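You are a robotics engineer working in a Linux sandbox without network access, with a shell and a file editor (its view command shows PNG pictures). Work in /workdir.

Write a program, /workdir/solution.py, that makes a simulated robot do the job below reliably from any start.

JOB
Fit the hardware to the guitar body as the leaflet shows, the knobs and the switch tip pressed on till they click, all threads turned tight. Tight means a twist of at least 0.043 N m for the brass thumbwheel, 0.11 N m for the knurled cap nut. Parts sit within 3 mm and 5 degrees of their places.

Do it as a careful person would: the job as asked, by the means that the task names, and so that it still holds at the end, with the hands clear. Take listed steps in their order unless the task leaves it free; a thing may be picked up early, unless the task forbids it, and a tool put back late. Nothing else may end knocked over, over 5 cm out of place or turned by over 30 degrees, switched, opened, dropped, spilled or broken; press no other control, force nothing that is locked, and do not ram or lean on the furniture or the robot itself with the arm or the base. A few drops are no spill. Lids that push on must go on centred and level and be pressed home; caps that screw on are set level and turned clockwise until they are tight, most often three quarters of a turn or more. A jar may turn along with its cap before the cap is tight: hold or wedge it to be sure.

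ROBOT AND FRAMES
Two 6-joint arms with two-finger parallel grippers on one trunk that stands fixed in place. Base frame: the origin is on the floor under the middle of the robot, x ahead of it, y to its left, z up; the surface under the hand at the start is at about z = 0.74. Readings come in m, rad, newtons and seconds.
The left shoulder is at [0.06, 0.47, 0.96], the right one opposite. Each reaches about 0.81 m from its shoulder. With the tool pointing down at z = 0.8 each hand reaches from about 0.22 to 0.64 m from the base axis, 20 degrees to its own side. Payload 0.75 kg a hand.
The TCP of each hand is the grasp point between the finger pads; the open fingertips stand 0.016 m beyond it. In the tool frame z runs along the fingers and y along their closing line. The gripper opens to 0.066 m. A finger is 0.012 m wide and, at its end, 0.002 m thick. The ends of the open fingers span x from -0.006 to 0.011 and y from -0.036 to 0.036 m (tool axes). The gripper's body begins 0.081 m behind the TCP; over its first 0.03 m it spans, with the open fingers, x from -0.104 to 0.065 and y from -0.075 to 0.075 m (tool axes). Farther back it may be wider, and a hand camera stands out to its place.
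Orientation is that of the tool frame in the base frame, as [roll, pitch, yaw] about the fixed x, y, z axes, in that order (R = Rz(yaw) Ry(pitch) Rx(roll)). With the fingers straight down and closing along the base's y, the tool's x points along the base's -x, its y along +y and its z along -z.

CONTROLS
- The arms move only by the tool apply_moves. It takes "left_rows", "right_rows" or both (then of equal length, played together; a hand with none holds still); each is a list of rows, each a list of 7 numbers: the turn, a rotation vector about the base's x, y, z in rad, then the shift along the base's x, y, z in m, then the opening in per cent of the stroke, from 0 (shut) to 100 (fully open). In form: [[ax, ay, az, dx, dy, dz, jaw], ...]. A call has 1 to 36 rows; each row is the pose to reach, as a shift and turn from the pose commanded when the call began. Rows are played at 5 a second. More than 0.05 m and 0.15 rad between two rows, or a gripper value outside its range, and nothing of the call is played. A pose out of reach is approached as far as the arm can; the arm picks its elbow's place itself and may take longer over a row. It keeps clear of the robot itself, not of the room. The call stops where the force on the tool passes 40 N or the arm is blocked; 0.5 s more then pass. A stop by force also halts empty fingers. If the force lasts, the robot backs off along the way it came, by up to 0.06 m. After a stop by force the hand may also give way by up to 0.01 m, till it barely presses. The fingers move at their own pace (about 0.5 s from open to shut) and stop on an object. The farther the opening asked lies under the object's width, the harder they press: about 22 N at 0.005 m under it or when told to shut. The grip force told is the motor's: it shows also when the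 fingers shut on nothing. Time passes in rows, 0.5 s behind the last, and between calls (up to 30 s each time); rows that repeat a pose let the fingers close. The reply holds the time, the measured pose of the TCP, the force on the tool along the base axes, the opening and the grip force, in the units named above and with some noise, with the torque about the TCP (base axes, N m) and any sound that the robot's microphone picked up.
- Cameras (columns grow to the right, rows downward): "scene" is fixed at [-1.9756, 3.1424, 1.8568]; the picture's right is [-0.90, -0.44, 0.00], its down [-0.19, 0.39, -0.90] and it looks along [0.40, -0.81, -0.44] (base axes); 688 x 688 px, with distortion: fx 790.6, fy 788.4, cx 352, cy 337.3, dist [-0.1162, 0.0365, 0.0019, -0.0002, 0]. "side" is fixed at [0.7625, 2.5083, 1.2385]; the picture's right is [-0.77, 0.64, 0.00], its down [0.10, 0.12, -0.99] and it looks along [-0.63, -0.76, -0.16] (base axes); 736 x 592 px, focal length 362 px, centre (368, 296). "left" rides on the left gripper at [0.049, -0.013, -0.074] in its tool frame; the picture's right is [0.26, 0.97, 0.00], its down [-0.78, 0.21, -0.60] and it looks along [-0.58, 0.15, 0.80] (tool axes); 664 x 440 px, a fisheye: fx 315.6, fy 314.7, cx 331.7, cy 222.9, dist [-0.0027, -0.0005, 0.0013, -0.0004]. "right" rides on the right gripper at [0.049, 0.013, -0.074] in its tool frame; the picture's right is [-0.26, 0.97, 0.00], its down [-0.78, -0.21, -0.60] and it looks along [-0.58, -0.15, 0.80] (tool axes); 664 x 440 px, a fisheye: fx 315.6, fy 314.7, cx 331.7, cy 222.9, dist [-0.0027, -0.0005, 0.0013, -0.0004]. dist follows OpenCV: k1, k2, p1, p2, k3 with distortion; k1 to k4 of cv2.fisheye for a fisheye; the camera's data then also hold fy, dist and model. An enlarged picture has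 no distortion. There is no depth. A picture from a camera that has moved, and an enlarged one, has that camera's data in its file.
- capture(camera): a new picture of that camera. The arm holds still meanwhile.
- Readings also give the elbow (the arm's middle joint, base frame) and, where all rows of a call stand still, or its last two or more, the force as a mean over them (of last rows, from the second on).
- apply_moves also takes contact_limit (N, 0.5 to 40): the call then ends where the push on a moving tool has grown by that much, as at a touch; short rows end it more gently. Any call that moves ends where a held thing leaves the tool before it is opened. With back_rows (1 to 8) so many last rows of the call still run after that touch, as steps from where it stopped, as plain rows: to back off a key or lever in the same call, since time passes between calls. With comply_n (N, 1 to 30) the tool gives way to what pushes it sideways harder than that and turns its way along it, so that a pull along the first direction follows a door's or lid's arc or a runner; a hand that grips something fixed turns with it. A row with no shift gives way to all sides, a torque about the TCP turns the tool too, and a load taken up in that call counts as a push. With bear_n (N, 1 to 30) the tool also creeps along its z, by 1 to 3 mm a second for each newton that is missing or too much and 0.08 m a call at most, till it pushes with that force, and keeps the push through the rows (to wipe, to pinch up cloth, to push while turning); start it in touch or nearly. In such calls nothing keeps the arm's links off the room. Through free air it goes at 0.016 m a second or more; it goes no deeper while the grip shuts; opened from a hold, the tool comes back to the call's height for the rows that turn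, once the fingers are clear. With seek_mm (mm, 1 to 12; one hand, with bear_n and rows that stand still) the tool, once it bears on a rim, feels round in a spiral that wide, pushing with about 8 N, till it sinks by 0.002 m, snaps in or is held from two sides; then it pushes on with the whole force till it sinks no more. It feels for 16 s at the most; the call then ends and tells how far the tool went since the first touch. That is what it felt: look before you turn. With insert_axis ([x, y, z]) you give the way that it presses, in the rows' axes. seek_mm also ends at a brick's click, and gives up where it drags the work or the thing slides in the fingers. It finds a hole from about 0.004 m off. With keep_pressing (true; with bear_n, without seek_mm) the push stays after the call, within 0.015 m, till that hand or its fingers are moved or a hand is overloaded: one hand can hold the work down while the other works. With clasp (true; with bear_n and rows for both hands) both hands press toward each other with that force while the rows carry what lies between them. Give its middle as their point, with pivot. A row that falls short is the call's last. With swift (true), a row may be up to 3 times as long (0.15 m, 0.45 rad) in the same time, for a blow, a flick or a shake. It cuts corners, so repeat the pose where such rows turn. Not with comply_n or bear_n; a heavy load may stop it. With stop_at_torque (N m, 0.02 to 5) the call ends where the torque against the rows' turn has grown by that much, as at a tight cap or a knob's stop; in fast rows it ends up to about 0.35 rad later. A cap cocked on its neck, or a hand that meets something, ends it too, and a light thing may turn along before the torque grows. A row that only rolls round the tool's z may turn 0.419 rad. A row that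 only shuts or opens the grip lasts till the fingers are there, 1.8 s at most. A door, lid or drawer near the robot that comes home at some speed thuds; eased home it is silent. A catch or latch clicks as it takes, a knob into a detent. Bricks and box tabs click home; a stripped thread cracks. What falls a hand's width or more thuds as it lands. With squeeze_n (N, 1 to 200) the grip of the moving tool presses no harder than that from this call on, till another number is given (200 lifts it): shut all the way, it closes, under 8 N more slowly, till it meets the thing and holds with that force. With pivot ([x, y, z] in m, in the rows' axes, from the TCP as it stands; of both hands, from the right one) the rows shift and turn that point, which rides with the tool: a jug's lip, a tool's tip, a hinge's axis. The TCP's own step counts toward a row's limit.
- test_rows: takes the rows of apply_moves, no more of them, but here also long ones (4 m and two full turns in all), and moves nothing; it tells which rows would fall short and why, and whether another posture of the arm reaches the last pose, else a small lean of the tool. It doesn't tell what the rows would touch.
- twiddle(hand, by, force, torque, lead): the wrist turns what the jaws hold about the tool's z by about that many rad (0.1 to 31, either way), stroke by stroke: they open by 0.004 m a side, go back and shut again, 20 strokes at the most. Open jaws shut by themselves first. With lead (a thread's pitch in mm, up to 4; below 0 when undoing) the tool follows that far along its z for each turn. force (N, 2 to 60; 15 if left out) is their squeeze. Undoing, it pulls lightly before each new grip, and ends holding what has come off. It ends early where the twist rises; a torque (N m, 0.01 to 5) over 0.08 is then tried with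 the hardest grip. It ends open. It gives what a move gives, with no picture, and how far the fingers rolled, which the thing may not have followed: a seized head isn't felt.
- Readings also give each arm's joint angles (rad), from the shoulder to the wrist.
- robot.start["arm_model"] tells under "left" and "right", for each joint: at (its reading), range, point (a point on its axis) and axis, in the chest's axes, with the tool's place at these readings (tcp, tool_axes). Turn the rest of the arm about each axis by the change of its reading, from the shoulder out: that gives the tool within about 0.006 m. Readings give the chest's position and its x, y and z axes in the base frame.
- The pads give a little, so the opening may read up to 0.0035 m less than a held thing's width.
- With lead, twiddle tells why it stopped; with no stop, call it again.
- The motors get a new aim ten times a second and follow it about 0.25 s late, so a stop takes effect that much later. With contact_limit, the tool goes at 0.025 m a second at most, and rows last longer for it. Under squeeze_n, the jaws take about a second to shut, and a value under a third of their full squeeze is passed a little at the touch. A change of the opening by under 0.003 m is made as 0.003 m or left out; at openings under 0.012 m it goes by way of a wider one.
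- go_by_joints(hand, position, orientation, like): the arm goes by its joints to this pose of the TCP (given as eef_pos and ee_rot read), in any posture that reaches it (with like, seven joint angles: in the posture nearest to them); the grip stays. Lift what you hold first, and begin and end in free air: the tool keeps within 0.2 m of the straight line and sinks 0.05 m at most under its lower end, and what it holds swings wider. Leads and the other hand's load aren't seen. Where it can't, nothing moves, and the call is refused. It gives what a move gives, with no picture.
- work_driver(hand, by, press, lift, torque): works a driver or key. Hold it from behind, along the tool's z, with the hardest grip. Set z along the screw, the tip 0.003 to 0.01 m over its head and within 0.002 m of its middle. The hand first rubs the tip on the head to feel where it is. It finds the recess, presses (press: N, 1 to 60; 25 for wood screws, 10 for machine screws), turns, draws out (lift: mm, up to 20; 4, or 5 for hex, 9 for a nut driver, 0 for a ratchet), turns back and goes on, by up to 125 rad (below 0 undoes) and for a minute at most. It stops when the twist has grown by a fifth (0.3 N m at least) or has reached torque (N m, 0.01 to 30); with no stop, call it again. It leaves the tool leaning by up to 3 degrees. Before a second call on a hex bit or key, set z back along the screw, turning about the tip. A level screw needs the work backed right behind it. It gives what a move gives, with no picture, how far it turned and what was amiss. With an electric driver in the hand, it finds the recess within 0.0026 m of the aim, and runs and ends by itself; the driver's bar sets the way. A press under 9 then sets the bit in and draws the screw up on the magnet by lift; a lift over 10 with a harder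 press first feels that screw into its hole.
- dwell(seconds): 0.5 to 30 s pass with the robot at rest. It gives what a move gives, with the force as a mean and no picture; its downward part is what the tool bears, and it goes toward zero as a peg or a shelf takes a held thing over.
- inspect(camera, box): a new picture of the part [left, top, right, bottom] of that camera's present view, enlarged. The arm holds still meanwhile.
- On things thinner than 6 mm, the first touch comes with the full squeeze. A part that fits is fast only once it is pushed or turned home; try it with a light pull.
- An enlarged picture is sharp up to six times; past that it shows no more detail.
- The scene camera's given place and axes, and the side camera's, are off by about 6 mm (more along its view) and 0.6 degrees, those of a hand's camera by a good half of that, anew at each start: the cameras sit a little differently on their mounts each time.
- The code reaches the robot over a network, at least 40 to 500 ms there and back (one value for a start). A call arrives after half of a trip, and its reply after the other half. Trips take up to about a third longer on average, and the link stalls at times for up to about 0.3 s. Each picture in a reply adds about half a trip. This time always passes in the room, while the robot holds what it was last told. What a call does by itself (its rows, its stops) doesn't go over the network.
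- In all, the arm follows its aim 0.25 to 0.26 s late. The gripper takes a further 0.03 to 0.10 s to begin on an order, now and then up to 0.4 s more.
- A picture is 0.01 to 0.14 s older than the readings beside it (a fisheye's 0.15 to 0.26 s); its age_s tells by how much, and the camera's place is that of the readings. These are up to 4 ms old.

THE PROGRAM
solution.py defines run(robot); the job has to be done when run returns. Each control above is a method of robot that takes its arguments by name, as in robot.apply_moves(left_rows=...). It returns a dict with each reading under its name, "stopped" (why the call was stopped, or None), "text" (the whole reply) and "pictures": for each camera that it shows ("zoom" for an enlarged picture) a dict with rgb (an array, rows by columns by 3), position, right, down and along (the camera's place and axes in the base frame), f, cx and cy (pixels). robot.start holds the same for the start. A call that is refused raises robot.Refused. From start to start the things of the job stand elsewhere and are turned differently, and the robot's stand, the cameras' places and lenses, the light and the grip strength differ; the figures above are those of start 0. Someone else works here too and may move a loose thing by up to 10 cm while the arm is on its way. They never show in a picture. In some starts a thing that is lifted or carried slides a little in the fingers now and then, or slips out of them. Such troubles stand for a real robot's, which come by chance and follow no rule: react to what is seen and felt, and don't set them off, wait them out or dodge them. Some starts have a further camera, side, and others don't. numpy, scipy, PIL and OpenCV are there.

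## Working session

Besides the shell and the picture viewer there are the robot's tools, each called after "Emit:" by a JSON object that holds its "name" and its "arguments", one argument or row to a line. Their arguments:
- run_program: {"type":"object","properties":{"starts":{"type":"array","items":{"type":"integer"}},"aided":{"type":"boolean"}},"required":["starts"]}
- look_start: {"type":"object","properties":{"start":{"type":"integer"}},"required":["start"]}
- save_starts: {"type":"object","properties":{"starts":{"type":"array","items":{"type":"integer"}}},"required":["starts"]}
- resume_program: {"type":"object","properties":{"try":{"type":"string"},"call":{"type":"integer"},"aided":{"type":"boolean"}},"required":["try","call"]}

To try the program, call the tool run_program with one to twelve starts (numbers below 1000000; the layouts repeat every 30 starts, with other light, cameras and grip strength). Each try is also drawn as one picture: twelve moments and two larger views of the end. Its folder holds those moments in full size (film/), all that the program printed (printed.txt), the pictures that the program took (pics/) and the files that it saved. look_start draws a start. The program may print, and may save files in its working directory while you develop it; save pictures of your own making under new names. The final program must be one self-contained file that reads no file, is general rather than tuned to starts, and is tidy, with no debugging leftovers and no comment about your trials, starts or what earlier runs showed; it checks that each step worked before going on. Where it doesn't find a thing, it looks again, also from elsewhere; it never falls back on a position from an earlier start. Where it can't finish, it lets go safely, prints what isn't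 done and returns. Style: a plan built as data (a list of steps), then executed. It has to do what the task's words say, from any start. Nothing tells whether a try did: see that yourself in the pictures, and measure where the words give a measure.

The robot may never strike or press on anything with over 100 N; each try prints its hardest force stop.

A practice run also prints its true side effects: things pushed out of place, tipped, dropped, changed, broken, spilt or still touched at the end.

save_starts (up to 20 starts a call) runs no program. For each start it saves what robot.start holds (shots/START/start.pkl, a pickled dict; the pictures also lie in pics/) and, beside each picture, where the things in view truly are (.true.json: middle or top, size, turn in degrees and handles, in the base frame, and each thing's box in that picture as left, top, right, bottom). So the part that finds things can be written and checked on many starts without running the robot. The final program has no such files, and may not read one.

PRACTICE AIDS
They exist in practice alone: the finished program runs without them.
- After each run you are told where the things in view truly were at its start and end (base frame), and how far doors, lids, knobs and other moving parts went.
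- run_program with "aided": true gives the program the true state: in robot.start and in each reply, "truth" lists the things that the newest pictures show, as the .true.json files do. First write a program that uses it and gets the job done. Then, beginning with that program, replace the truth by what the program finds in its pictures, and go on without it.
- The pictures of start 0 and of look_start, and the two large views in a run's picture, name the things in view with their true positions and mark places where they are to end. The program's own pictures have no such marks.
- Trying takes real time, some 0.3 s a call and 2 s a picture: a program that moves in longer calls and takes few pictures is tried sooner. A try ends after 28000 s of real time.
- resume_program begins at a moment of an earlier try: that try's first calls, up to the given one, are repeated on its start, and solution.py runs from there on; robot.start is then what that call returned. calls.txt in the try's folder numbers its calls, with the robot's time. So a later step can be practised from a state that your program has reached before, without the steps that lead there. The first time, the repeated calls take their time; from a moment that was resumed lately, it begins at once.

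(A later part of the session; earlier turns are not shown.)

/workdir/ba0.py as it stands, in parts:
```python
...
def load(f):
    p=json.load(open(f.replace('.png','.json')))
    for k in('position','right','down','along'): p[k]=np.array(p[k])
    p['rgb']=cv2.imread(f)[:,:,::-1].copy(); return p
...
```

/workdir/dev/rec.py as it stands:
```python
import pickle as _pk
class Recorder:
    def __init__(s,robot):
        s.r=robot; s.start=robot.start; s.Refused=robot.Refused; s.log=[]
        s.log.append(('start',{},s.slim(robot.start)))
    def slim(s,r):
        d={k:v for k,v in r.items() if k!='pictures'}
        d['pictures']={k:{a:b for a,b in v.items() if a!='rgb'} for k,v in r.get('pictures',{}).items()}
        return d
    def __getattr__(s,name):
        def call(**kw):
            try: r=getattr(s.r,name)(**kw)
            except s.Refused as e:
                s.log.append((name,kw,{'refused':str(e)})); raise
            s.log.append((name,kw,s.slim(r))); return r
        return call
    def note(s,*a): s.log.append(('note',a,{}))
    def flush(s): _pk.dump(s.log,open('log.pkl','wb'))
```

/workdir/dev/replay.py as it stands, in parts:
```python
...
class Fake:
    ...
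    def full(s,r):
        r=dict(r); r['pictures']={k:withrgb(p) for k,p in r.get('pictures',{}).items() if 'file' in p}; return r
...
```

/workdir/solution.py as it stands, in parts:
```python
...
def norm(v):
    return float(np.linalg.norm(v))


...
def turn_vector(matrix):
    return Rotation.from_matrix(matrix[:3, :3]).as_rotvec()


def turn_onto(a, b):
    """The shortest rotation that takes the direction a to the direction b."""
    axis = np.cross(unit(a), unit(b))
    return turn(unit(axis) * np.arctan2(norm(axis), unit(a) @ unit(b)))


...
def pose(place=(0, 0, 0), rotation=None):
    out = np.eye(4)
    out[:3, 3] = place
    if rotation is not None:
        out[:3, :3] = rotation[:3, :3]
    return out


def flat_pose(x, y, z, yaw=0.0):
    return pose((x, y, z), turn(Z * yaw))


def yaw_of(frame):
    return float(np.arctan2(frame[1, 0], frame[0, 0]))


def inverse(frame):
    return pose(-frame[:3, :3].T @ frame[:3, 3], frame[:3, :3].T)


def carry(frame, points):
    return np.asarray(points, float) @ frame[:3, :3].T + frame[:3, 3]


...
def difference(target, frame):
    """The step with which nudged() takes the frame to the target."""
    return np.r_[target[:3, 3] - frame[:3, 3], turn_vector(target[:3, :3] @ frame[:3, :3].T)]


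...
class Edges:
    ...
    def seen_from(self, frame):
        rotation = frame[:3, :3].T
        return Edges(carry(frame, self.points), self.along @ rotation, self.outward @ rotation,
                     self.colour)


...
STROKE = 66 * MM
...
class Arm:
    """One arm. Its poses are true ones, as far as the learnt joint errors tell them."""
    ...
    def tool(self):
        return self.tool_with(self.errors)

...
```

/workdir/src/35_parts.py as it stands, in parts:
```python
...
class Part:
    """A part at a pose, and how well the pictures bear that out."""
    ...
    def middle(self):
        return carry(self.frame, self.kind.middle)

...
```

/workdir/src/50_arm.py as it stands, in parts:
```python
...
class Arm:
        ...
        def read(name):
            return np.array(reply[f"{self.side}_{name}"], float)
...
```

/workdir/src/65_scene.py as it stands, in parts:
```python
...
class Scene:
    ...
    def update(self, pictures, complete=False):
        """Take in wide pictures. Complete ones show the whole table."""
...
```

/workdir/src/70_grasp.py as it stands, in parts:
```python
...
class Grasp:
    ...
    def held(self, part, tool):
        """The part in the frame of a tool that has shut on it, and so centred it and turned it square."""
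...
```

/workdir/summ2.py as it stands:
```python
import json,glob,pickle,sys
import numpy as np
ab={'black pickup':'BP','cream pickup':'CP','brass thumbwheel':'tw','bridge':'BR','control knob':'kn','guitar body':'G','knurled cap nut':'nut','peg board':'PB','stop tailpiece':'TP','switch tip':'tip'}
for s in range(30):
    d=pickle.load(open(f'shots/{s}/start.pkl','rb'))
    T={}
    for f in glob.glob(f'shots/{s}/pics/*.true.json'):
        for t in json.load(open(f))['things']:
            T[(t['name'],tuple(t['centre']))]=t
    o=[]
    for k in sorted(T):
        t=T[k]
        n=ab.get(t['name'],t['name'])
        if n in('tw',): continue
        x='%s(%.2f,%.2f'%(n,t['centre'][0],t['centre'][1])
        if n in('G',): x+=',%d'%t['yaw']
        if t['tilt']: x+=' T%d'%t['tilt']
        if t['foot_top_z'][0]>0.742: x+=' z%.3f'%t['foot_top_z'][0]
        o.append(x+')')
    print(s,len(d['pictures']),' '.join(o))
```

```bash
cd /workdir; cat src/85_steps.py src/90_plan.py
```

```text
# ---------------------------------------------------------------- the steps

WORK_PLACE = np.array([0.335, -0.045])
HANDLE = PINS["near post"]
SWING_AREA = 0.015


def get_ready(bench, step):
    """Calibrate the cameras and the arms, and chart the table."""
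    for arm in bench.arms.values():
        arm.jump(pose((0.27, -0.38 * arm.mirror, 0.98), DOWN))
        arm.grip(STROKE, 2)
        picture = arm.look()
        arm.cloth, picture.blockers = cloth_tone(picture), []
        arm.mount = calibrate_mount(picture, arm.mount, STROKE)[0]
    pictures = []
    for side in ("left", "right"):
        bench.use(side)
        if not pictures:
            bench.search_guitar()
        bench.study_guitar()
        pictures += bench.survey()
    bench.scene.update(pictures, complete=True)


def towed_through(guitar):
    """The cells that the guitar sweeps when it is towed by its handle to the work place."""
    swept = np.zeros(GRID_X.shape, bool)
    handle, yaw = carry(guitar, HANDLE.place)[:2], yaw_of(guitar)
    way = (WORK_PLACE - handle) / 12
    for _ in range(13):
        frame = flat_pose(*handle, 0, yaw) @ pose(-HANDLE.place)
        swept |= footprint(placed(BODY_OUTLINE, frame), 25 * MM)
        lever = handle - frame[:2, 3]
        handle, yaw = handle + way, yaw + (lever[0] * way[1] - lever[1] * way[0]) / SWING_AREA
    return swept


def clear_the_way(bench, step):
    """Move the loose parts out of the guitar's way."""
    bench.kept_clear = towed_through(bench.tracker.guitar)
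    for _ in range(10):
        guesses = [part for part in bench.scene.loose if bench.kept_clear[cells_of(part.solid)].any()]
        if not guesses:
            return
        guess = min(guesses, key=lambda part: part.kind.side != bench.arm.side)
        part = bench.examine(guess, None)
        if part is None:
            bench.look_about(guess.middle)
        else:
            bench.restage(part)
    raise Trouble("the way for the guitar body can't be cleared")


def bring_guitar_near(bench, step):
    """Tow the guitar by a bridge post to where a hand can stand upright over each of its threads."""
    for _ in range(4):
        bench.use("right")
        bench.study_guitar(GUITAR_VIEWS[1:2])
        if norm(carry(bench.tracker.guitar, HANDLE.place)[:2] - WORK_PLACE) < 15 * MM:
            bench.kept_clear[:] = False
            return
        clear_the_way(bench, step)
        arm = bench.use("right")

        def grasp(guitar):
            post = carry(guitar, HANDLE.place + Z * 3.5 * MM)
            way = WORK_PLACE - post[:2]
            azimuth = arm.bearing(post) + wrap(2 * (np.arctan2(way[0], -way[1]) - arm.bearing(post))) / 2
            tools = [leaning(post, lean * DEG, azimuth) @ pose((-4 * MM, 0, -FINGER_TIP)) for lean in (0, 10, 20, 30)]
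            return next((tool for tool in tools if arm.reaches(tool, 15 * MM)), tools[-1])

        arm.jaw = 24 * MM
        arm.travel(arm.drawn_in(raised(grasp(bench.tracker.guitar), 35 * MM)))
        guitar = bench.glance_at_guitar()
        if guitar is None:
            continue
        tool = grasp(guitar)
        arm.settle(tool, 1.5 * MM, 1 * MM)
        arm.grip(0)
        goal = pose(np.r_[WORK_PLACE - carry(guitar, HANDLE.place)[:2], 0]) @ tool
        lead = np.zeros(3)
        for _ in range(4):
            miss = arm.move(pose(lead) @ goal, 8 * MM)[:3] - lead
            if norm(miss[:2]) < 6 * MM or arm.width < 2 * MM or arm.reply["stopped"]:
                break
            lead = np.clip(lead + miss * (1, 1, 0.5), -40 * MM, 40 * MM)
        bench.let_go(20 * MM)
        bench.search_guitar()
    raise Trouble("the guitar body can't be brought within reach")


def fetch(bench, step):
    """Get the step's part into the hand that fits it, held so that it can be put in its place."""
    arm = bench.arms[step.kind.side]

    def fitting_grasp(part):
        propped = part.kind is not WHEEL and len(bench.scene.floors_at(part)) > 1 and part.middle[2] > (
            TABLE_Z + part.kind.middle[2] + 5 * MM) and part.kind.round
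        if part.tilt > 10 * DEG or propped:
            return None
        room = Room(bench.scene.heights(part))
        for grasp in room.grasps(arm, part, bench.failed_grasps):
            if abs(grasp.lean) <= step.lean and grasp.offset < 10 * MM and abs(grasp.askew(part)) < DEG:
                grasp.pad_x = PAD_X if step.lean else 1 * MM
                held = grasp.held(part, grasp.tool(part))
                if next(room.spins(arm, held, bench.tracker.guitar @ step.seat), None) is not None:
                    return grasp
        return None

    for _ in range(8):
        part = bench.find(step.kind, fitting_grasp)
        grasp = fitting_grasp(part)
        if grasp is None:
            bench.restage(part)
        elif bench.use(arm.side) and bench.pick(part, grasp):
            return
    raise Trouble(f"the {step.kind.name} can't be picked up")


def line_up(bench, step):
    """Hold the part over its place. Returns the tool pose for each depth of the part's foot in it."""
    arm = bench.arm
    room = Room(bench.scene.heights())
    spin = next(room.spins(arm, arm.held, bench.tracker.guitar @ step.seat), None)
    if spin is None:
        raise Trouble(f"the {step.kind.name} sits badly in the fingers")

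    def tool_at(guitar, depth):
        entry = raised(step.seat, step.entry - step.seat[2, 3] - depth)
        tool = guitar @ entry @ flat_pose(0, 0, 0, spin) @ inverse(arm.held.frame)
        if step.lean:
            return tool
        foot = carry(tool, arm.held.frame[:3, 3])
        tool = pose(rotation=turn_onto(tool[:3, 2], -guitar[:3, 2]) @ tool[:3, :3])
        return pose(foot - carry(tool, arm.held.frame[:3, 3])) @ tool

    arm.travel(arm.drawn_in(tool_at(bench.tracker.guitar, -18 * MM)))
    bench.look_in_hand()
    guitar = bench.glance_at_guitar()
    if guitar is None:
        raise Trouble("the guitar body is not where it was")
    return lambda depth: tool_at(guitar, depth)


def depth_in(arm, tool_at):
    """How far the held part's foot is below the mouth of its place."""
    foot = arm.held.frame[:3, 3]
    return (carry(tool_at(0), foot) - carry(arm.tool, foot))[2]


def rub(arm, tool, radii):
    """Circle round a pose that lies beyond what the held part touches, once for each radius."""
    middle = carry(tool, arm.held.frame[:3, 3])
    angles = np.arange(1, 8 * len(radii) + 1) * np.pi / 4
    twist = 0 if arm.held.kind.round else 0.35 * np.sin(angles * 0.375) / arm.held.kind.half_length
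    arm.follow([flat_pose(*(middle + radius * circle(0, 1, [angle])[0]), yaw * radius) @ pose(-middle) @ tool
                for radius, angle, yaw in zip(np.repeat(radii, 8), angles, twist + 0 * angles)], keen=0.001)


def insert(bench, step, depth):
    """Put the held part into the mouth of its place and let it down to a depth."""
    arm = bench.arm
    for _ in range(5):
        tool_at = line_up(bench, step)
        arm.settle(tool_at(-3.5 * MM), 0.5 * MM, 1.5 * MM)
        arm.move(tool_at(PROBE), 2.5 * MM)
        for radii in ((1.0, 1.5), (2.0, 2.5), (3.0, 3.0), ()):
            if depth_in(arm, tool_at) > 0.5 * PROBE:
                arm.move(tool_at(depth + 1.5 * MM), 3 * MM)
                if depth_in(arm, tool_at) < depth - 2.5 * MM:
                    rub(arm, tool_at(depth + 2.5 * MM), [1 * MM])
                return tool_at
            if radii:
                rub(arm, tool_at(PROBE), np.array(radii) * MM)
        arm.move(tool_at(-10 * MM), 5 * MM)
    raise Trouble(f"the {step.kind.name} won't go into its place")


def look_at_seat(bench, step):
    """The step's part in the guitar's frame if it sits on the axis of its place, else None."""
    arm = bench.arm
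    arm.grip(STROKE, 2)
    guitar = bench.glance_at_guitar()
    if guitar is None:
        bench.study_guitar(GUITAR_VIEWS[:2])
        guitar = bench.tracker.guitar
    picture = arm.look(Part(step.kind, guitar @ step.seat).surroundings(8 * MM))
    doubt = ((0.4 * MM, 0.4 * MM, 2 * MM), np.array([1.5, 1.5, 0.7]) * DEG)
    part = max((refined(picture, Part(step.kind, guitar @ raised(step.seat, lift * MM)), doubt, guitar)
                for lift in (0, 2.5, 5, 8)), key=lambda part: part.merit).seen_from(inverse(guitar))
    off = difference(part.frame, step.seat)
    return part if part.merit > 0.5 and norm(off[:2]) < 1.8 * MM and part.tilt < 4 * DEG else None


def is_home(part, step):
    return part is not None and abs(part.frame[2, 3] - step.seat[2, 3]) < 1.8 * MM


def sign_off(bench, step, part):
    """Count a part as fitted if it was seen in its place; otherwise it is loose again."""
    if not is_home(part, step):
        guess = part or Part(step.kind, raised(step.seat, step.entry - step.seat[2, 3]))
        bench.scene.loose.append(guess.seen_from(bench.tracker.guitar))
        raise Trouble(f"the {step.kind.name} is not home")
    bench.tracker.fitted.append(part)


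def set_in(bench, step):
    """Lower a part onto its pins or into its cavity."""
    fetch(bench, step)
    insert(bench, step, min(step.entry - step.seat[2, 3], step.depth))
    bench.let_go()
    sign_off(bench, step, look_at_seat(bench, step))


def push_till_click(arm, tool):
    """Press down beyond a pose, harder and harder, until a click is heard. Then ease off."""
    for beyond in (8, 15, 21, 26, 31):
        sunk = arm.move(raised(tool, -beyond * MM), 6 * MM)[2] + beyond * MM
        if "snap" in arm.heard or "click" in arm.heard:
            break
        if sunk > 5 * MM or arm.force[2] > 30 or arm.reply["stopped"]:
            break
    arm.grip(arm.jaw, 2)
    return "snap" in arm.heard or "click" in arm.heard


def press_on(bench, step):
    """Put a part on its shaft and press it until it clicks."""
    fetch(bench, step)
    arm = bench.arm
    arm.heard = ""
    tool_at = insert(bench, step, step.depth)
    clicked = push_till_click(arm, tool_at(step.entry - step.seat[2, 3]))
    bench.let_go()
    part = look_at_seat(bench, step)
    if part and not clicked:
        top = carry(bench.tracker.guitar @ step.seat, Z * step.kind.height)
        tool = leaning(top, 0, arm.bearing(top)) @ pose((-4 * MM, 0, -FINGER_TIP))
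        arm.travel(arm.drawn_in(raised(tool, 20 * MM)))
        arm.grip(0)
        arm.settle(raised(tool, 4 * MM + max(0, part.frame[2, 3] - step.seat[2, 3])), 0.6 * MM)
        push_till_click(arm, tool)
        arm.move(arm.drawn_in(raised(tool, HOVER)))
        part = look_at_seat(bench, step)
    sign_off(bench, step, part)


def roll(arm, joints, angle, pace, **options):
    """Turn only the wrist, to an angle, with the other joints aimed at the given readings."""
    angles = np.linspace(arm.joints[5], angle, int(abs(angle - arm.joints[5]) / pace) + 2)[1:]
    arm.play([arm.aim(np.r_[joints[:5], value], 0) for value in angles], **options)


def start_thread(bench, step):
    """Set the held part on a thread's end and give it a first turn, until a light pull shows it is on."""
    arm = bench.arm
    for _ in range(5):
        tool_at = line_up(bench, step)
        roll(arm, arm.joints, -WRIST_SWING, 0.4)
        foot = carry(tool_at(0), arm.held.frame[:3, 3])
        start = pose(rotation=turn_onto(arm.tool[:3, 2], tool_at(0)[:3, 2]) @ arm.tool[:3, :3])
        start = pose(foot - carry(start, arm.held.frame[:3, 3])) @ start
        arm.settle(raised(start, 3.5 * MM), 0.5 * MM, 1.5 * MM)
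        arm.move(raised(start, -PROBE), 2.5 * MM)
        rub(arm, raised(start, -PROBE), np.array([1.0, 1.5]) * MM)
        centred = pose((*foot[:2], start[2, 3] - PROBE), start)
        roll(arm, arm.joints_for(centred, arm.joints), WRIST_SWING, 0.25)
        height = arm.tool[2, 3]
        arm.move(raised(arm.tool, 7 * MM), 3 * MM)
        if arm.tool[2, 3] - height < 3.5 * MM:
            return
        arm.move(raised(arm.tool, 10 * MM))
    raise Trouble(f"the {step.kind.name} won't take on its thread")


def turn_tight(bench, step):
    """Turn a part on its thread, stroke by stroke, until it twice resists with the step's torque."""
    arm = bench.arm
    opening = 2 * step.kind.half_width + 11 * MM
    axis = carry(bench.tracker.guitar, np.r_[step.seat[:2, 3], step.fingertips + FINGER_TIP])
    arm.travel(raised(leaning(axis, 0, arm.bearing(axis)), HOVER))
    guitar = bench.glance_at_guitar()
    if guitar is not None:
        axis = carry(guitar, np.r_[step.seat[:2, 3], step.fingertips + FINGER_TIP])
    arm.jaw = opening
    arm.move(leaning(axis, 0, arm.bearing(axis)), 10 * MM)
    stops = 0
    for _ in range(12):
        start = 0.0 if stops else -WRIST_SWING
        roll(arm, arm.joints_for(leaning(axis, 0, arm.bearing(axis))), start, 0.4)
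        tool = pose(axis, turn_onto(arm.tool[:3, 2], -Z) @ arm.tool[:3, :3])
        arm.settle(tool, 1.2 * MM, 1 * MM, tries=4)
        joints = arm.joints_for(tool, arm.joints)
        arm.jaw = 0
        arm.play([arm.aim(joints, 0)] * 3)
        gripped = arm.width > opening - 16 * MM
        if gripped:
            roll(arm, joints, WRIST_SWING, 0.05 if stops else 0.2, stop_at_torque=step.torque)
        stops = stops + 1 if "torque" in (arm.reply["stopped"] or "") else 0
        tight = stops > 1 and arm.joints[5] - start < 0.6
        arm.grip(opening, 2)
        if tight or not gripped:
            break
    arm.move(raised(arm.tool, HOVER), 10 * MM)
    return tight


def screw_on(bench, step):
    """Put a part on its thread and turn it tight."""
    fetch(bench, step)
    if step.depth > PROBE:
        insert(bench, step, step.depth)
    else:
        start_thread(bench, step)
    bench.let_go()
    for _ in range(3):
        tight = turn_tight(bench, step)
        part = look_at_seat(bench, step)
        if part is None or tight and is_home(part, step):
            break
    sign_off(bench, step, part if tight else None)


# ---------------------------------------------------------------- the plan

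PROBE = 5.5 * MM
WRIST_SWING = 2.8
TRIES = 4


@dataclass
class Step:
    """One step. Heights are those over the guitar's top face."""
    title: str
    action: Callable
    kind: Kind = None
    seat: np.ndarray = None     # the fitted part's pose in the guitar's frame
    entry: float = 0.0          # the height at which its foot meets the pin or cavity
    depth: float = 0.0          # how far it goes in from there without force
    lean: float = 30 * DEG      # the most that the hand may lean with it
    fingertips: float = 0.0     # the fingertips' height while they turn it
    torque: float = 0.0         # the twist to turn it to


def on_pins(title, action, kind, names, height, depth, **more):
    middle = np.mean([PINS[name].place for name in names], 0)
    return Step(title, action, kind, pose(middle + Z * height * MM), PINS[names[0]].height, depth * MM, **more)


def in_cavity(kind, name):
    return Step(f"{kind.name} into the {name}", set_in, kind, pose(CAVITIES[name] - Z * CAVITY_DEPTH), 0, 11 * MM)


POSTS, STUDS = ("near post", "far post"), ("near stud", "far stud")
PLAN = [
    Step("look over the table", get_ready),
    Step("bring the guitar body within reach", bring_guitar_near),
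    *(on_pins(f"thumbwheel onto the {post}", screw_on, WHEEL, [post], 1.3, 13,
              fingertips=3 * MM, torque=0.065) for post in POSTS),
    on_pins("bridge onto the posts", set_in, BRIDGE, POSTS, 8.7, 10),
    on_pins("tailpiece onto the studs", set_in, TAILPIECE, STUDS, 4.8, 19),
    *(on_pins(f"cap nut onto the {stud}", screw_on, NUT, [stud], 16.5, 1.5, lean=0.0,
              fingertips=21.5 * MM, torque=0.14) for stud in STUDS),
    in_cavity(CREAM_PICKUP, "neck cavity"),
    in_cavity(BLACK_PICKUP, "bridge cavity"),
    *(on_pins(f"knob onto the {shaft}", press_on, KNOB, [shaft], 3.4, 9)
      for shaft in ("first shaft", "second shaft")),
    on_pins("switch tip onto the lever", press_on, TIP, ["lever"], 13.6, 5),
]


def recover(bench):
    """After a mishap: put down what is held, and find the guitar and the loose parts anew."""
    arm = bench.arm
    if arm is None:
        return
    if arm.held:
        arm.rise()
        bench.put_down()
    else:
        bench.let_go()
    arm.grip(STROKE, 2)
    bench.study_guitar(GUITAR_VIEWS[:2])


def carry_out(bench, step):
    """Do a step, trying again after mishaps. Returns whether it is done."""
    for attempt in range(TRIES):
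        try:
            if attempt:
                recover(bench)
            step.action(bench, step)
            return True
        except (Trouble, bench.robot.Refused) as trouble:
            print(f"{step.title}: {trouble}")
    return False


def stand_down(bench):
    """Let go of what is held, on the table if that can be done, and take the hands away."""
    for way_out in (bench.put_down, bench.let_go):
        if bench.arm and bench.arm.held:
            with suppress(Trouble, bench.robot.Refused):
                way_out()
    for arm in bench.arms.values():
        with suppress(Trouble, bench.robot.Refused):
            bench.park(arm)


def run(robot):
    bench = Bench(robot)
    left = list(PLAN)
    while left and carry_out(bench, left[0]):
        print("done:", left.pop(0).title)
    stand_down(bench)
    for step in left:
        print("NOT done:", step.title)
```

```bash
cd /workdir; cat dev/replay.py; head -20 runs/016_start0/calls.txt 2>/dev/null || ls runs | tail -8; python3 - <<'E'
import pickle,glob
r=sorted(glob.glob('/workdir/runs/016*'))[0]
L=pickle.load(open(r+'/log.pkl','rb'))
print(r,len([l for l in L if l[0]!='note']))
print(L[0][2]['truth'][:3])
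print([t['name'] for t in L[0][2]['truth']])
import os
print(open(r+'/calls.txt').read()[-400:])
print(os.listdir(r))
E
df -h /workdir | tail -1; du -sh runs
```

```text
"""replay a logged try through a program, collecting its pictures"""
import io, contextlib
class Fake:
    class Refused(Exception): pass
    def __init__(s,run):
        s.L=[e for e in loadlog(run) if e[0]!='note']; s.i=0; s.start=s.full(s.L[0][2])
    def full(s,r):
        r=dict(r); r['pictures']={k:withrgb(p) for k,p in r.get('pictures',{}).items() if 'file' in p}; return r
    def __getattr__(s,name):
        def call(**kw):
            s.i+=1
            if s.i>=len(s.L): raise SystemExit('log ended')
            n,k,r=s.L[s.i]
            if n!=name: raise SystemExit(f'diverged at {s.i}: {name} vs {n}')
            if 'refused' in r: raise s.Refused(r['refused'])
            return s.full(r)
        return call
def replay(run,k=None,source=None,quiet=True):
    ns={'__name__':'sol'}; import types; m=types.ModuleType('sol'); sys.modules['sol']=m; ns=m.__dict__
    exec(compile(open(source or f'/workdir/runs/{run}/solution.py').read(),'solution.py','exec'),ns)
    F=Fake(run); out=[]; ns['ticket']=lambda n:k; ns['keep']=lambda *a,**kw:None
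    old=ns['Arm'].picture
    def picture(a,data):
        p=old(a,data); out.append(dict(i=F.i,data={k:v for k,v in data.items() if k!='rgb'},camera=a.camera,tool=a.tool,mount=a.mount,width=a.width,side=a.side,truth=F.L[F.i][2].get('truth'))); return p
    ns['Arm'].picture=picture
    try:
        with contextlib.redirect_stdout(io.StringIO() if quiet else sys.stdout): ns['main'](ns['Recorder'](F))
    except (Exception,SystemExit) as e: print(run,'ended:',repr(e)[:80])
    return out
def aspicture(d,fingers=True):
    return Picture(withrgb(d['data']),d['camera'],[carry(inverse(d['mount']),s) for s in finger_solids(d['width'])] if fingers else [])
015_start94
016_start32
016_start37
016_start38
016_start40
016_start47
016_start51
016_start54
/workdir/runs/016_start32 241
[{'name': 'cream pickup', 'centre': [0.556, 0.294, 0.753], 'size': [0.035, 0.086, 0.026], 'yaw': 72.0, 'tilt': 0, 'foot_top_z': [0.74, 0.766]}, {'name': 'black pickup', 'centre': [0.411, 0.407, 0.753], 'size': [0.035, 0.086, 0.026], 'yaw': 43.0, 'tilt': 0, 'foot_top_z': [0.74, 0.766]}, {'name': 'bridge', 'centre': [0.609, 0.378, 0.747], 'size': [0.014, 0.088, 0.014], 'yaw': -112.0, 'tilt': 0, 'foot_top_z': [0.74, 0.753]}]
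['cream pickup', 'black pickup', 'bridge', 'stop tailpiece', 'brass thumbwheel', 'brass thumbwheel', 'knurled cap nut', 'knurled cap nut', 'control knob', 'control knob', 'switch tip', 'peg board', 'guitar body']
spect
223 264.8 s apply_moves
224 266.8 s go_by_joints
225 268.2 s apply_moves
226 268.4 s inspect
227 269.9 s apply_moves
228 272.2 s go_by_joints
229 273.1 s go_by_joints
230 274.2 s dwell
231 274.4 s capture
232 276.5 s go_by_joints
233 277.7 s dwell
234 277.9 s capture
235 279.2 s go_by_joints
236 280.3 s dwell
237 280.5 s capture
238 282.0 s go_by_joints
239 283.2 s dwell
240 283.4 s capture

['film', 'calls.txt', 'solution.py', 'printed.txt', 'out.txt', 'pics', 'log.pkl', 'film.png']
/dev/vda        252G  2.7G   79G   4% /
976M	runs
```

```bash
cd /workdir; cat > dev/full.py <<'E'

# ======== dev wrapper ========
import sys as _sys, time as _time, traceback as _tb, os as _os
np.set_printoptions(suppress=True,linewidth=200,precision=1)
_NAMES={'thumbwheel':'brass thumbwheel','cap nut':'knurled cap nut','knob':'control knob','tailpiece':'stop tailpiece'}
_KINDS={k.name:k for ks in LOOKALIKES for k in ks}
_S=dict(robot=None,bench=None,depth=0,tag='',base=0)
def _clock():
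    for _,_,r in _S['robot'].log[::-1]:
        if 'clock' in r: return r['clock']
def _ncalls(): return _S['base']+sum(l[0] not in('note','start') for l in _S['robot'].log)
def _log(*a): print('%6.1f #%d'%(_clock(),_ncalls()),'  '*_S['depth'],*a,file=_S['out'])
def _truth(name,near=None):
    name=_NAMES.get(name,name)
    for _,_,r in _S['robot'].log[::-1]:
        T=[t for t in r.get('truth',[]) if t['name']==name]
        if T: return min(T,key=lambda t:norm(np.array(t['centre'])-near)) if near is not None else T[0]
        if r.get('pictures') and name!='guitar body': return None
def _gtrue():
    G=_truth('guitar body')
    if G is None: return None
    return flat_pose(G['centre'][0],G['centre'][1],.782,np.radians(G['yaw']+90))@pose((0,-.018,0))
def _pt(p,truth=True):
    if p is None: return 'None'
    s='%s %s tilt %.0f head %.0f m%.2f'%(p.kind.name,p.middle*1000,np.degrees(p.tilt),np.degrees(p.heading),p.merit)
    t=truth and _truth(p.kind.name,p.middle)
    if t: s+=' | err %s ttilt %s tyaw %s'%((p.middle-t['centre'])*1000,t['tilt'],t['yaw'])
    return s
def _gr(g): return 'None' if g is None else 'lean %.0f twist %.0f off %.0f'%(np.degrees(g.lean),np.degrees(g.twist),g.offset*1000)
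def _wrap(owner,name,after=None,before=None):
    old=owner[name] if isinstance(owner,dict) else getattr(owner,name)
    def new(*a,**k):
        if before is not None: _log(name+'>',before(*a,**k))
        tag=_S['tag']
        if name not in('move','settle','grip'): _S['tag']=name
        _S['depth']+=before is not None
        try: r=old(*a,**k)
        finally: _S['depth']-=before is not None; _S['tag']=tag
        if after is not None:
            try:
                s=after(r,*a,**k)
                if s is not None: _log(name,s)
            except Exception: _log('logerr',_tb.format_exc()[-300:])
        return r
    if isinstance(owner,dict): owner[name]=new
    else: setattr(owner,name,new)
def _arm(a):
    h=' '.join(l for l in a.reply['text'].splitlines() if 'heard' in l)
    return 'F %s T %s w %.1f %s %s'%(a.force,np.round(a.reply[a.side+'_torque'],2).tolist(),a.width*1000,a.reply['stopped'] or '',h)
def _held(a): return 'None' if a.held is None else '%s rot %s m%.2f'%(a.held.frame[:3,3]*1000,np.degrees(turn_vector(turn_onto(-Z,a.held.frame[:3,2]))),a.held.merit)
def _rel(b,G):
    a=b.arm; s=''
    if a.held is not None and G is not None:
        p=a.held.seen_from(inverse(G)@a.tool); s=' held in G %s tilt %.1f yaw %.1f'%(p.middle*1000,np.degrees(p.tilt),np.degrees(yaw_of(p.frame)))
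        t=_truth(p.kind.name,carry(G,p.middle)); Gt=_gtrue()
        if t and Gt is not None: s+=' true %s ttilt %s tyaw %.0f'%(carry(inverse(Gt),t['centre'])*1000,t['tilt'],t['yaw']-np.degrees(yaw_of(Gt)))
    return s
def _glance(G,b):
    if G is None: return 'NONE'
    Gt=_gtrue(); d=difference(G,b.tracker.guitar)
    return '%s %s place %s %.1f'%(d[:3]*1000,np.degrees(d[3:]),b.tracker.place[:2]*1000,np.degrees(b.tracker.place[2]))+('' if Gt is None else ' true %s %.0f'%(Gt[:2,3]*1000,np.degrees(yaw_of(Gt))))+_rel(b,G)
def _seat(p,b,step):
    s='None' if p is None else 'off %s tilt %.1f m%.2f'%((p.frame[:3,3]-step.seat[:3,3])*1000,np.degrees(p.tilt),p.merit)
    t=_truth(step.kind.name,carry(b.tracker.guitar,step.seat[:3,3])); Gt=_gtrue()
    if t and Gt is not None: s+=' | true off %s foot %.0f tilt %s'%((carry(inverse(Gt),t['centre'])-step.seat[:3,3])[:2]*1000,(t['foot_top_z'][0]-.782)*1000,t['tilt'])
    return s
_G=globals()
_QUIET=('','wide_picture','close_picture','park','use','survey','study_guitar','look_about','examine','search_guitar','let_go')
_wrap(Arm,'move',lambda r,a,*x,**k:None if _S['tag'] in _QUIET and not a.reply['stopped'] else 'miss %s z %.1f %s'%(r[:3]*1000,a.tool[2,3]*1000,_arm(a)))
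_wrap(Arm,'grip',lambda r,a,w,*x,**k:None if w==STROKE else '%.0f -> %s'%(w*1000,_arm(a)))
_wrap(Bench,'examine',lambda r,b,g,gr:_pt(r),lambda b,g,gr:_pt(g,False)+' '+_gr(gr))
_wrap(Bench,'pick',lambda r,b,p,g:str(r),lambda b,p,g:b.arm.side+' '+p.kind.name+' '+_gr(g))
_wrap(Bench,'look_in_hand',lambda r,b:_held(b.arm),lambda b:_held(b.arm))
_wrap(Bench,'glance_at_guitar',_glance)
_wrap(Tracker,'observe',lambda r,t,a,p:None if r is not None else 'failed')
for _n in('search_guitar','study_guitar','survey','look_about','put_down','restage'): _wrap(Bench,_n,None,lambda b,*a,**k:'')
for _n in('wide_picture','close_picture','park','let_go'): _wrap(Bench,_n)
_wrap(Scene,'update',lambda r,s,*a,**k:'; '.join('%s %.0f %.0f m%.2f'%(p.kind.name,*(p.middle[:2]*1000),p.merit) for p in s.loose))
for _n in('fetch','line_up','insert','start_thread','clear_the_way','recover'): _wrap(_G,_n,None,lambda *a:'')
_wrap(_G,'turn_tight',lambda r,*a:str(r),lambda *a:'')
_wrap(_G,'push_till_click',lambda r,*a:str(r),lambda *a:'')
_wrap(_G,'depth_in',lambda r,a,t:'%.1f'%(r*1000))
_wrap(_G,'rub',lambda r,a,t,radii,*x,**k:'%s off %s %s'%(np.array(radii)*1000,difference(a.tool,t)[:3]*1000,_arm(a)))
_wrap(_G,'roll',lambda r,a,j,ang,pace,**k:'to %.2f at %.2f z %.1f %s'%(ang,a.joints[5],a.tool[2,3]*1000,_arm(a)))
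_wrap(_G,'look_at_seat',_seat)
_oldpicture=Arm.picture
def _picture(a,data):
    _S['robot'].note('picture',dict(camera=a.camera,tool=a.tool,mount=a.mount,width=a.width,side=a.side,tag=_S['tag'],cloth=a.cloth,held=a.held and _dp(a.held),
        place=_S['bench'] and _S['bench'].tracker.place.copy(),fitted=_S['bench'] and [_dp(p) for p in _S['bench'].tracker.fitted],call=_ncalls()))
    return _oldpicture(a,data)
Arm.picture=_picture
def _dp(p): return (p.kind.name,p.frame,p.merit)
def _lp(d): return Part(_KINDS[d[0]],d[1],d[2])
def _save(b,i):
    _pk.dump(dict(call=_ncalls(),start=_S['start'],arm=b.arm and b.arm.side,
      arms={s:{k:getattr(a,k) for k in('errors','bias','jaw','command','mount','cloth')} for s,a in b.arms.items()},
      tr=dict(place=b.tracker.place,spread=b.tracker.spread),fitted=[_dp(p) for p in b.tracker.fitted],loose=[_dp(p) for p in b.scene.loose],
      scene=dict(board=b.scene.board,foreign=b.scene.foreign),bench={k:getattr(b,k) for k in('failed_grasps','false_parts','kept_clear')}),open(f'state{i}.pkl','wb'))
def _restore(robot,path):
    s=_pk.load(open(path,'rb')); now=robot.start; S=_pk.loads(_pk.dumps(s['start']))
    for p in S['pictures'].values(): p['rgb']=np.zeros((440,664,3))
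    robot.start=S; b=_Bench(robot); _S['start']=s['start']; _S['base']=s['call']
    for k,d in s['arms'].items(): b.arms[k].__dict__.update(d); b.arms[k].note(now); b.arms[k].heard=''
    b.arm=b.arms.get(s['arm']); b.tracker.__dict__.update(s['tr']); b.scene.__dict__.update(s['scene']); b.__dict__.update(s['bench'])
    b.tracker.fitted=[_lp(p) for p in s['fitted']]; b.scene.loose=[_lp(p) for p in s['loose']]
    return b
_Bench=Bench; _run=run; _carry_out=carry_out; _ALL=list(PLAN)
def carry_out(bench,step):
    i=[s is step for s in _ALL].index(True); _save(bench,i); _S['depth']=0; _log('==== STEP',i,step.title); _S['robot'].flush()
    return _carry_out(bench,step)
def run(robot):
    global Bench, PLAN, print
    robot=_S['robot']=Recorder(robot); _S['out']=open('out.txt','w',buffering=1); _S['start']=robot.log[0][2]
    import builtins; said=[]
    def print(*a,**k):
        if k: return builtins.print(*a,**k)
        _log('PRINT',*a); said.append(' '.join(map(str,a)))
    def Bench(r):
        _S['bench']=_restore(r,RESUME[0]) if RESUME else _Bench(r); return _S['bench']
    PLAN=[_ALL[i] for i in STEPS] if STEPS else _ALL[int(RESUME[0].split('state')[-1][:-4]):] if RESUME else _ALL
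    t0=_time.process_time()
    try: _run(robot)
    except Exception:
        _tb.print_exc(file=_S['out']); said.append('CRASH '+_tb.format_exc()[-250:])
    finally: robot.flush()
    builtins.print('; '.join(s for s in said if not s.startswith('done'))[:500] or 'all done','| cpu %.0f'%(_time.process_time()-t0))
E
cat > mk.sh <<'E'
#!/bin/sh
# ./mk.sh final | ./mk.sh [steps list] [state file]
cd /workdir
if [ "$1" = final ]; then cat src/*.py > solution.py; else
cat src/*.py dev/rec.py dev/full.py > solution.py
echo "STEPS=[$1]; RESUME='$2'.split()" >> solution.py; fi
python3 -m py_compile solution.py
E
./mk.sh; python3 summ2.py | head -70
```

```text
0 4 BP(0.52,0.32) BR(0.34,0.09) kn(0.27,-0.36) kn(0.34,-0.05) CP(0.63,0.22) G(0.57,-0.06,-90) nut(0.41,-0.46) nut(0.50,-0.31) PB(0.51,-0.40) TP(0.64,0.35) tip(0.38,-0.33)
1 4 BP(0.50,0.47) BR(0.30,0.32) kn(0.34,-0.28) kn(0.41,-0.29) CP(0.29,0.20) nut(0.37,-0.19) nut(0.47,-0.45) TP(0.60,0.33) tip(0.52,-0.39)
2 4 BP(0.41,0.41) BR(0.61,0.38) kn(0.46,-0.51) kn(0.62,-0.25) CP(0.56,0.29) G(0.57,-0.01,-90) nut(0.44,-0.41 T88) nut(0.68,-0.33) PB(0.50,-0.33) TP(0.70,0.43) tip(0.63,-0.43)
3 4 BP(0.48,0.38) BR(0.71,0.30) kn(0.34,-0.27) kn(0.75,-0.28) CP(0.32,0.32) G(0.57,-0.01,-90) nut(0.38,-0.40) nut(0.57,-0.45) PB(0.49,-0.33) TP(0.60,0.29) tip(0.57,-0.32)
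4 4 BP(0.36,0.24) BR(0.56,0.29) kn(0.39,-0.43) kn(0.55,-0.47) CP(0.64,0.29) G(0.57,-0.01,-90) nut(0.54,-0.40 z0.750) nut(0.70,-0.30) PB(0.49,-0.34) TP(0.45,0.44) tip(0.60,-0.40)
5 4 BP(0.33,0.08) BR(0.45,0.38) kn(0.30,-0.38) kn(0.63,-0.46) CP(0.54,0.28) G(0.57,-0.06,-90) nut(0.36,-0.10) nut(0.68,-0.39) PB(0.52,-0.45) TP(0.70,0.25) tip(0.39,-0.30)
6 4 BP(0.65,0.30) BR(0.60,0.40) kn(0.38,-0.30) kn(0.64,-0.35) CP(0.48,0.28) G(0.57,-0.01,-90) nut(0.60,-0.30) nut(0.63,-0.41) PB(0.49,-0.33) TP(0.40,0.41) tip(0.69,-0.26)
7 4 BP(0.55,0.21) BR(0.41,0.34) kn(0.38,-0.32) kn(0.41,-0.26) CP(0.42,0.20) nut(0.50,-0.29) nut(0.62,-0.33) TP(0.63,0.24) tip(0.54,-0.44 T90)
8 4 BP(0.48,0.46) BR(0.31,0.16) kn(0.39,-0.22) kn(0.70,-0.32) CP(0.54,0.26) G(0.57,-0.01,-90) nut(0.43,-0.34 T88) nut(0.46,-0.46) PB(0.50,-0.34) TP(0.73,0.36)
9 4 BP(0.55,0.41) BR(0.46,0.27) kn(0.59,-0.27) kn(0.64,-0.41) CP(0.56,0.28) G(0.57,-0.01,-90) nut(0.58,-0.33) nut(0.64,-0.46) PB(0.47,-0.34) TP(0.68,0.41) tip(0.38,-0.25)
10 4 BP(0.48,0.25) BR(0.52,0.38) kn(0.30,-0.42) kn(0.69,-0.39) CP(0.35,0.12) G(0.57,-0.01,-90) nut(0.54,-0.42 T86) nut(0.65,-0.34) PB(0.54,-0.33) TP(0.61,0.32) tip(0.62,-0.39 T89)
11 4 BP(0.50,0.28) BR(0.53,0.42) kn(0.40,-0.26) kn(0.51,-0.45) CP(0.32,0.24) G(0.57,-0.01,-90) nut(0.37,-0.09) nut(0.60,-0.43) PB(0.54,-0.32) TP(0.44,0.43) tip(0.73,-0.27)
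12 4 BP(0.52,0.46) BR(0.53,0.35) kn(0.30,-0.34) kn(0.77,-0.38) CP(0.39,0.30) G(0.57,-0.01,-90) nut(0.39,-0.23) nut(0.40,-0.40) PB(0.53,-0.33) TP(0.62,0.23)
13 4 BP(0.44,0.32) BR(0.70,0.28) kn(0.67,-0.34) kn(0.67,-0.41) CP(0.55,0.27) G(0.57,-0.01,-90) nut(0.36,-0.19) nut(0.40,-0.33) PB(0.53,-0.34) TP(0.57,0.42) tip(0.42,-0.27)
14 4 BP(0.55,0.28) BR(0.42,0.27) kn(0.39,-0.12) kn(0.40,-0.37) CP(0.57,0.41) G(0.57,-0.01,-90) nut(0.38,-0.05) nut(0.40,-0.42) PB(0.51,-0.35) TP(0.63,0.26) tip(0.51,-0.26)
15 4 BP(0.64,0.34) BR(0.72,0.25) kn(0.41,-0.26) kn(0.64,-0.45) CP(0.35,0.41) G(0.57,-0.01,-90) nut(0.37,-0.38) nut(0.67,-0.32) PB(0.53,-0.32) TP(0.44,0.35) tip(0.36,-0.27)
16 4 BP(0.35,-0.03) BR(0.47,0.44) kn(0.45,-0.47) kn(0.62,-0.25) CP(0.40,0.31) G(0.57,-0.01,-90) nut(0.63,-0.40) nut(0.65,-0.24) PB(0.49,-0.34) TP(0.71,0.31)
17 4 BP(0.37,0.27) BR(0.68,0.27) kn(0.58,-0.27) kn(0.66,-0.42) CP(0.33,0.14) G(0.57,-0.01,-90) nut(0.42,-0.35 z0.750) nut(0.61,-0.43) PB(0.41,-0.34) TP(0.53,0.27) tip(0.66,-0.25)
18 4 BP(0.52,0.37) BR(0.45,0.28) kn(0.65,-0.43) kn(0.75,-0.41) CP(0.46,0.20) G(0.57,-0.06,-90) nut(0.36,-0.36) nut(0.61,-0.38) PB(0.52,-0.42) TP(0.68,0.21) tip(0.67,-0.30)
19 4 BP(0.46,0.28) BR(0.30,0.24) kn(0.39,-0.21) kn(0.63,-0.34) CP(0.64,0.39) G(0.57,-0.01,-90) nut(0.47,-0.44) nut(0.58,-0.46) PB(0.51,-0.32) TP(0.50,0.41) tip(0.52,-0.48)
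20 4 BP(0.68,0.22) BR(0.71,0.31) kn(0.28,-0.20) kn(0.77,-0.38) CP(0.59,0.43) drilled block(0.28,0.67) nut(0.44,-0.37) nut(0.49,-0.33) pickup cover(0.45,0.65) pole piece(0.28,0.62 z0.745) pole piece(0.28,0.65 z0.745) pole piece(0.28,0.71 z0.745) TP(0.49,0.24) tip(0.57,-0.31) wound coil(0.36,0.66)
21 4 BP(0.39,0.19) BR(0.61,0.28) kn(0.36,-0.18) kn(0.64,-0.30) CP(0.58,0.18) G(0.62,-0.06,-90) nut(0.48,-0.50 T86) nut(0.54,-0.37 T28 z0.748) PB(0.52,-0.41) TP(0.59,0.36) tip(0.61,-0.36)
22 4 BP(0.55,0.42) BR(0.55,0.22) kn(0.58,-0.37) kn(0.74,-0.30) CP(0.42,0.34) G(0.57,-0.01,-90) nut(0.39,-0.18) nut(0.67,-0.30) PB(0.43,-0.33) TP(0.66,0.34) tip(0.47,-0.45)
23 4 BP(0.47,0.28) BR(0.64,0.44) kn(0.62,-0.35) kn(0.64,-0.30) CP(0.35,0.25) G(0.57,-0.01,-90) nut(0.48,-0.25) PB(0.48,-0.34) TP(0.58,0.26) tip(0.64,-0.23)
24 4 BP(0.60,0.48) BR(0.69,0.26) kn(0.54,-0.28) kn(0.66,-0.34) CP(0.51,0.32) G(0.57,-0.01,-90) nut(0.38,-0.10) nut(0.56,-0.44) PB(0.40,-0.36) TP(0.36,0.34) tip(0.44,-0.33 T89 z0.747)
25 4 BP(0.29,0.35) BR(0.46,0.28) kn(0.62,-0.31) kn(0.68,-0.47) CP(0.57,0.26) G(0.57,-0.01,-90) nut(0.39,-0.14) nut(0.66,-0.42) PB(0.50,-0.32) TP(0.32,0.13) tip(0.42,-0.37)
26 4 BP(0.32,0.29) BR(0.73,0.31) kn(0.48,-0.53) kn(0.72,-0.46) CP(0.41,0.29) G(0.57,-0.01,-90) nut(0.37,-0.37) nut(0.66,-0.38) PB(0.49,-0.34) TP(0.59,0.34) tip(0.64,-0.36)
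27 4 BP(0.52,0.43) BR(0.60,0.44) kn(0.36,-0.26) kn(0.53,-0.42) CP(0.63,0.31) G(0.57,-0.01,-90) nut(0.36,-0.40) nut(0.36,-0.08) PB(0.43,-0.37) TP(0.35,0.13) tip(0.57,-0.40)
28 4 BP(0.33,0.07) BR(0.66,0.34) kn(0.37,-0.35) kn(0.66,-0.34) CP(0.41,0.45) G(0.57,-0.01,-90) nut(0.39,-0.35) nut(0.58,-0.41) PB(0.47,-0.32) TP(0.51,0.24)
29 4 BP(0.61,0.28) BR(0.66,0.36) kn(0.32,-0.25) kn(0.51,-0.25) CP(0.50,0.28) G(0.57,-0.01,-90) nut(0.37,-0.20) nut(0.41,-0.43) PB(0.51,-0.36) TP(0.77,0.35) tip(0.60,-0.41)
```

Emit:
{"name": "run_program", "arguments": {
  "starts": [1],
  "aided": true
}}

```text
start 1: the program ran to its end; ended at 88 s after 63 calls; force stops 0; side effects: none; picture: runs/017_start1/film.png
truly, at the start (base frame, m): cream pickup middle [0.287, 0.2, 0.753], turned 12.0 degrees; black pickup middle [0.503, 0.465, 0.753], turned -135.0 degrees; bridge middle [0.305, 0.323, 0.747], turned -40.0 degrees; stop tailpiece middle [0.601, 0.327, 0.747], turned -76.0 degrees; brass thumbwheel middle [0.6, -0.289, 0.759], turned 65.0 degrees; brass thumbwheel middle [0.581, -0.329, 0.759], turned 65.0 degrees; knurled cap nut middle [0.374, -0.191, 0.747], turned 99.0 degrees; knurled cap nut middle [0.475, -0.452, 0.747], turned -74.0 degrees; control knob middle [0.415, -0.286, 0.748], turned 178.0 degrees; control knob middle [0.344, -0.281, 0.748], turned -2.0 degrees; switch tip middle [0.516, -0.393, 0.748], turned -106.0 degrees
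truly, at the end (base frame, m): cream pickup middle [0.287, 0.2, 0.753], turned 12.0 degrees; black pickup middle [0.503, 0.465, 0.753], turned -135.0 degrees; bridge middle [0.305, 0.323, 0.747], turned -40.0 degrees; stop tailpiece middle [0.601, 0.327, 0.747], turned -76.0 degrees; brass thumbwheel middle [0.6, -0.289, 0.759], turned 65.0 degrees; brass thumbwheel middle [0.581, -0.329, 0.759], turned 65.0 degrees; knurled cap nut middle [0.374, -0.191, 0.747], turned 99.0 degrees; knurled cap nut middle [0.475, -0.452, 0.747], turned -74.0 degrees; guitar body middle [0.568, -0.014, 0.773], turned -90.0 degrees; peg board middle [0.608, -0.342, 0.75], turned -115.0 degrees; pole piece middle [0.225, 0.673, 0.758], turned 90.0 degrees; leaflet middle [0.838, -0.009, 0.873], turned -91.0 degrees; pole piece middle [0.225, 0.701, 0.758], turned 90.0 degrees; wound coil middle [0.31, 0.705, 0.747], turned -86.0 degrees; pickup cover middle [0.4, 0.7, 0.752], turned -93.0 degrees; drilled block middle [0.225, 0.715, 0.747], turned -90.0 degrees
CRASH  [(end + skew * DEG, 0, 1) for end in (0, np.pi) for skew in (15, -15)] * part.lying
              ~~~~~~~~~~~~~~~~~~~~~~~~~~~~~~~~~~~~~~~~~~~~~~~~~~~~~~~~~~~~~~~~~~~~~~~^~~~~~~~~~~~
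TypeError: can't multiply sequence by non-int of type 'numpy.bool'
 | cpu 24
```

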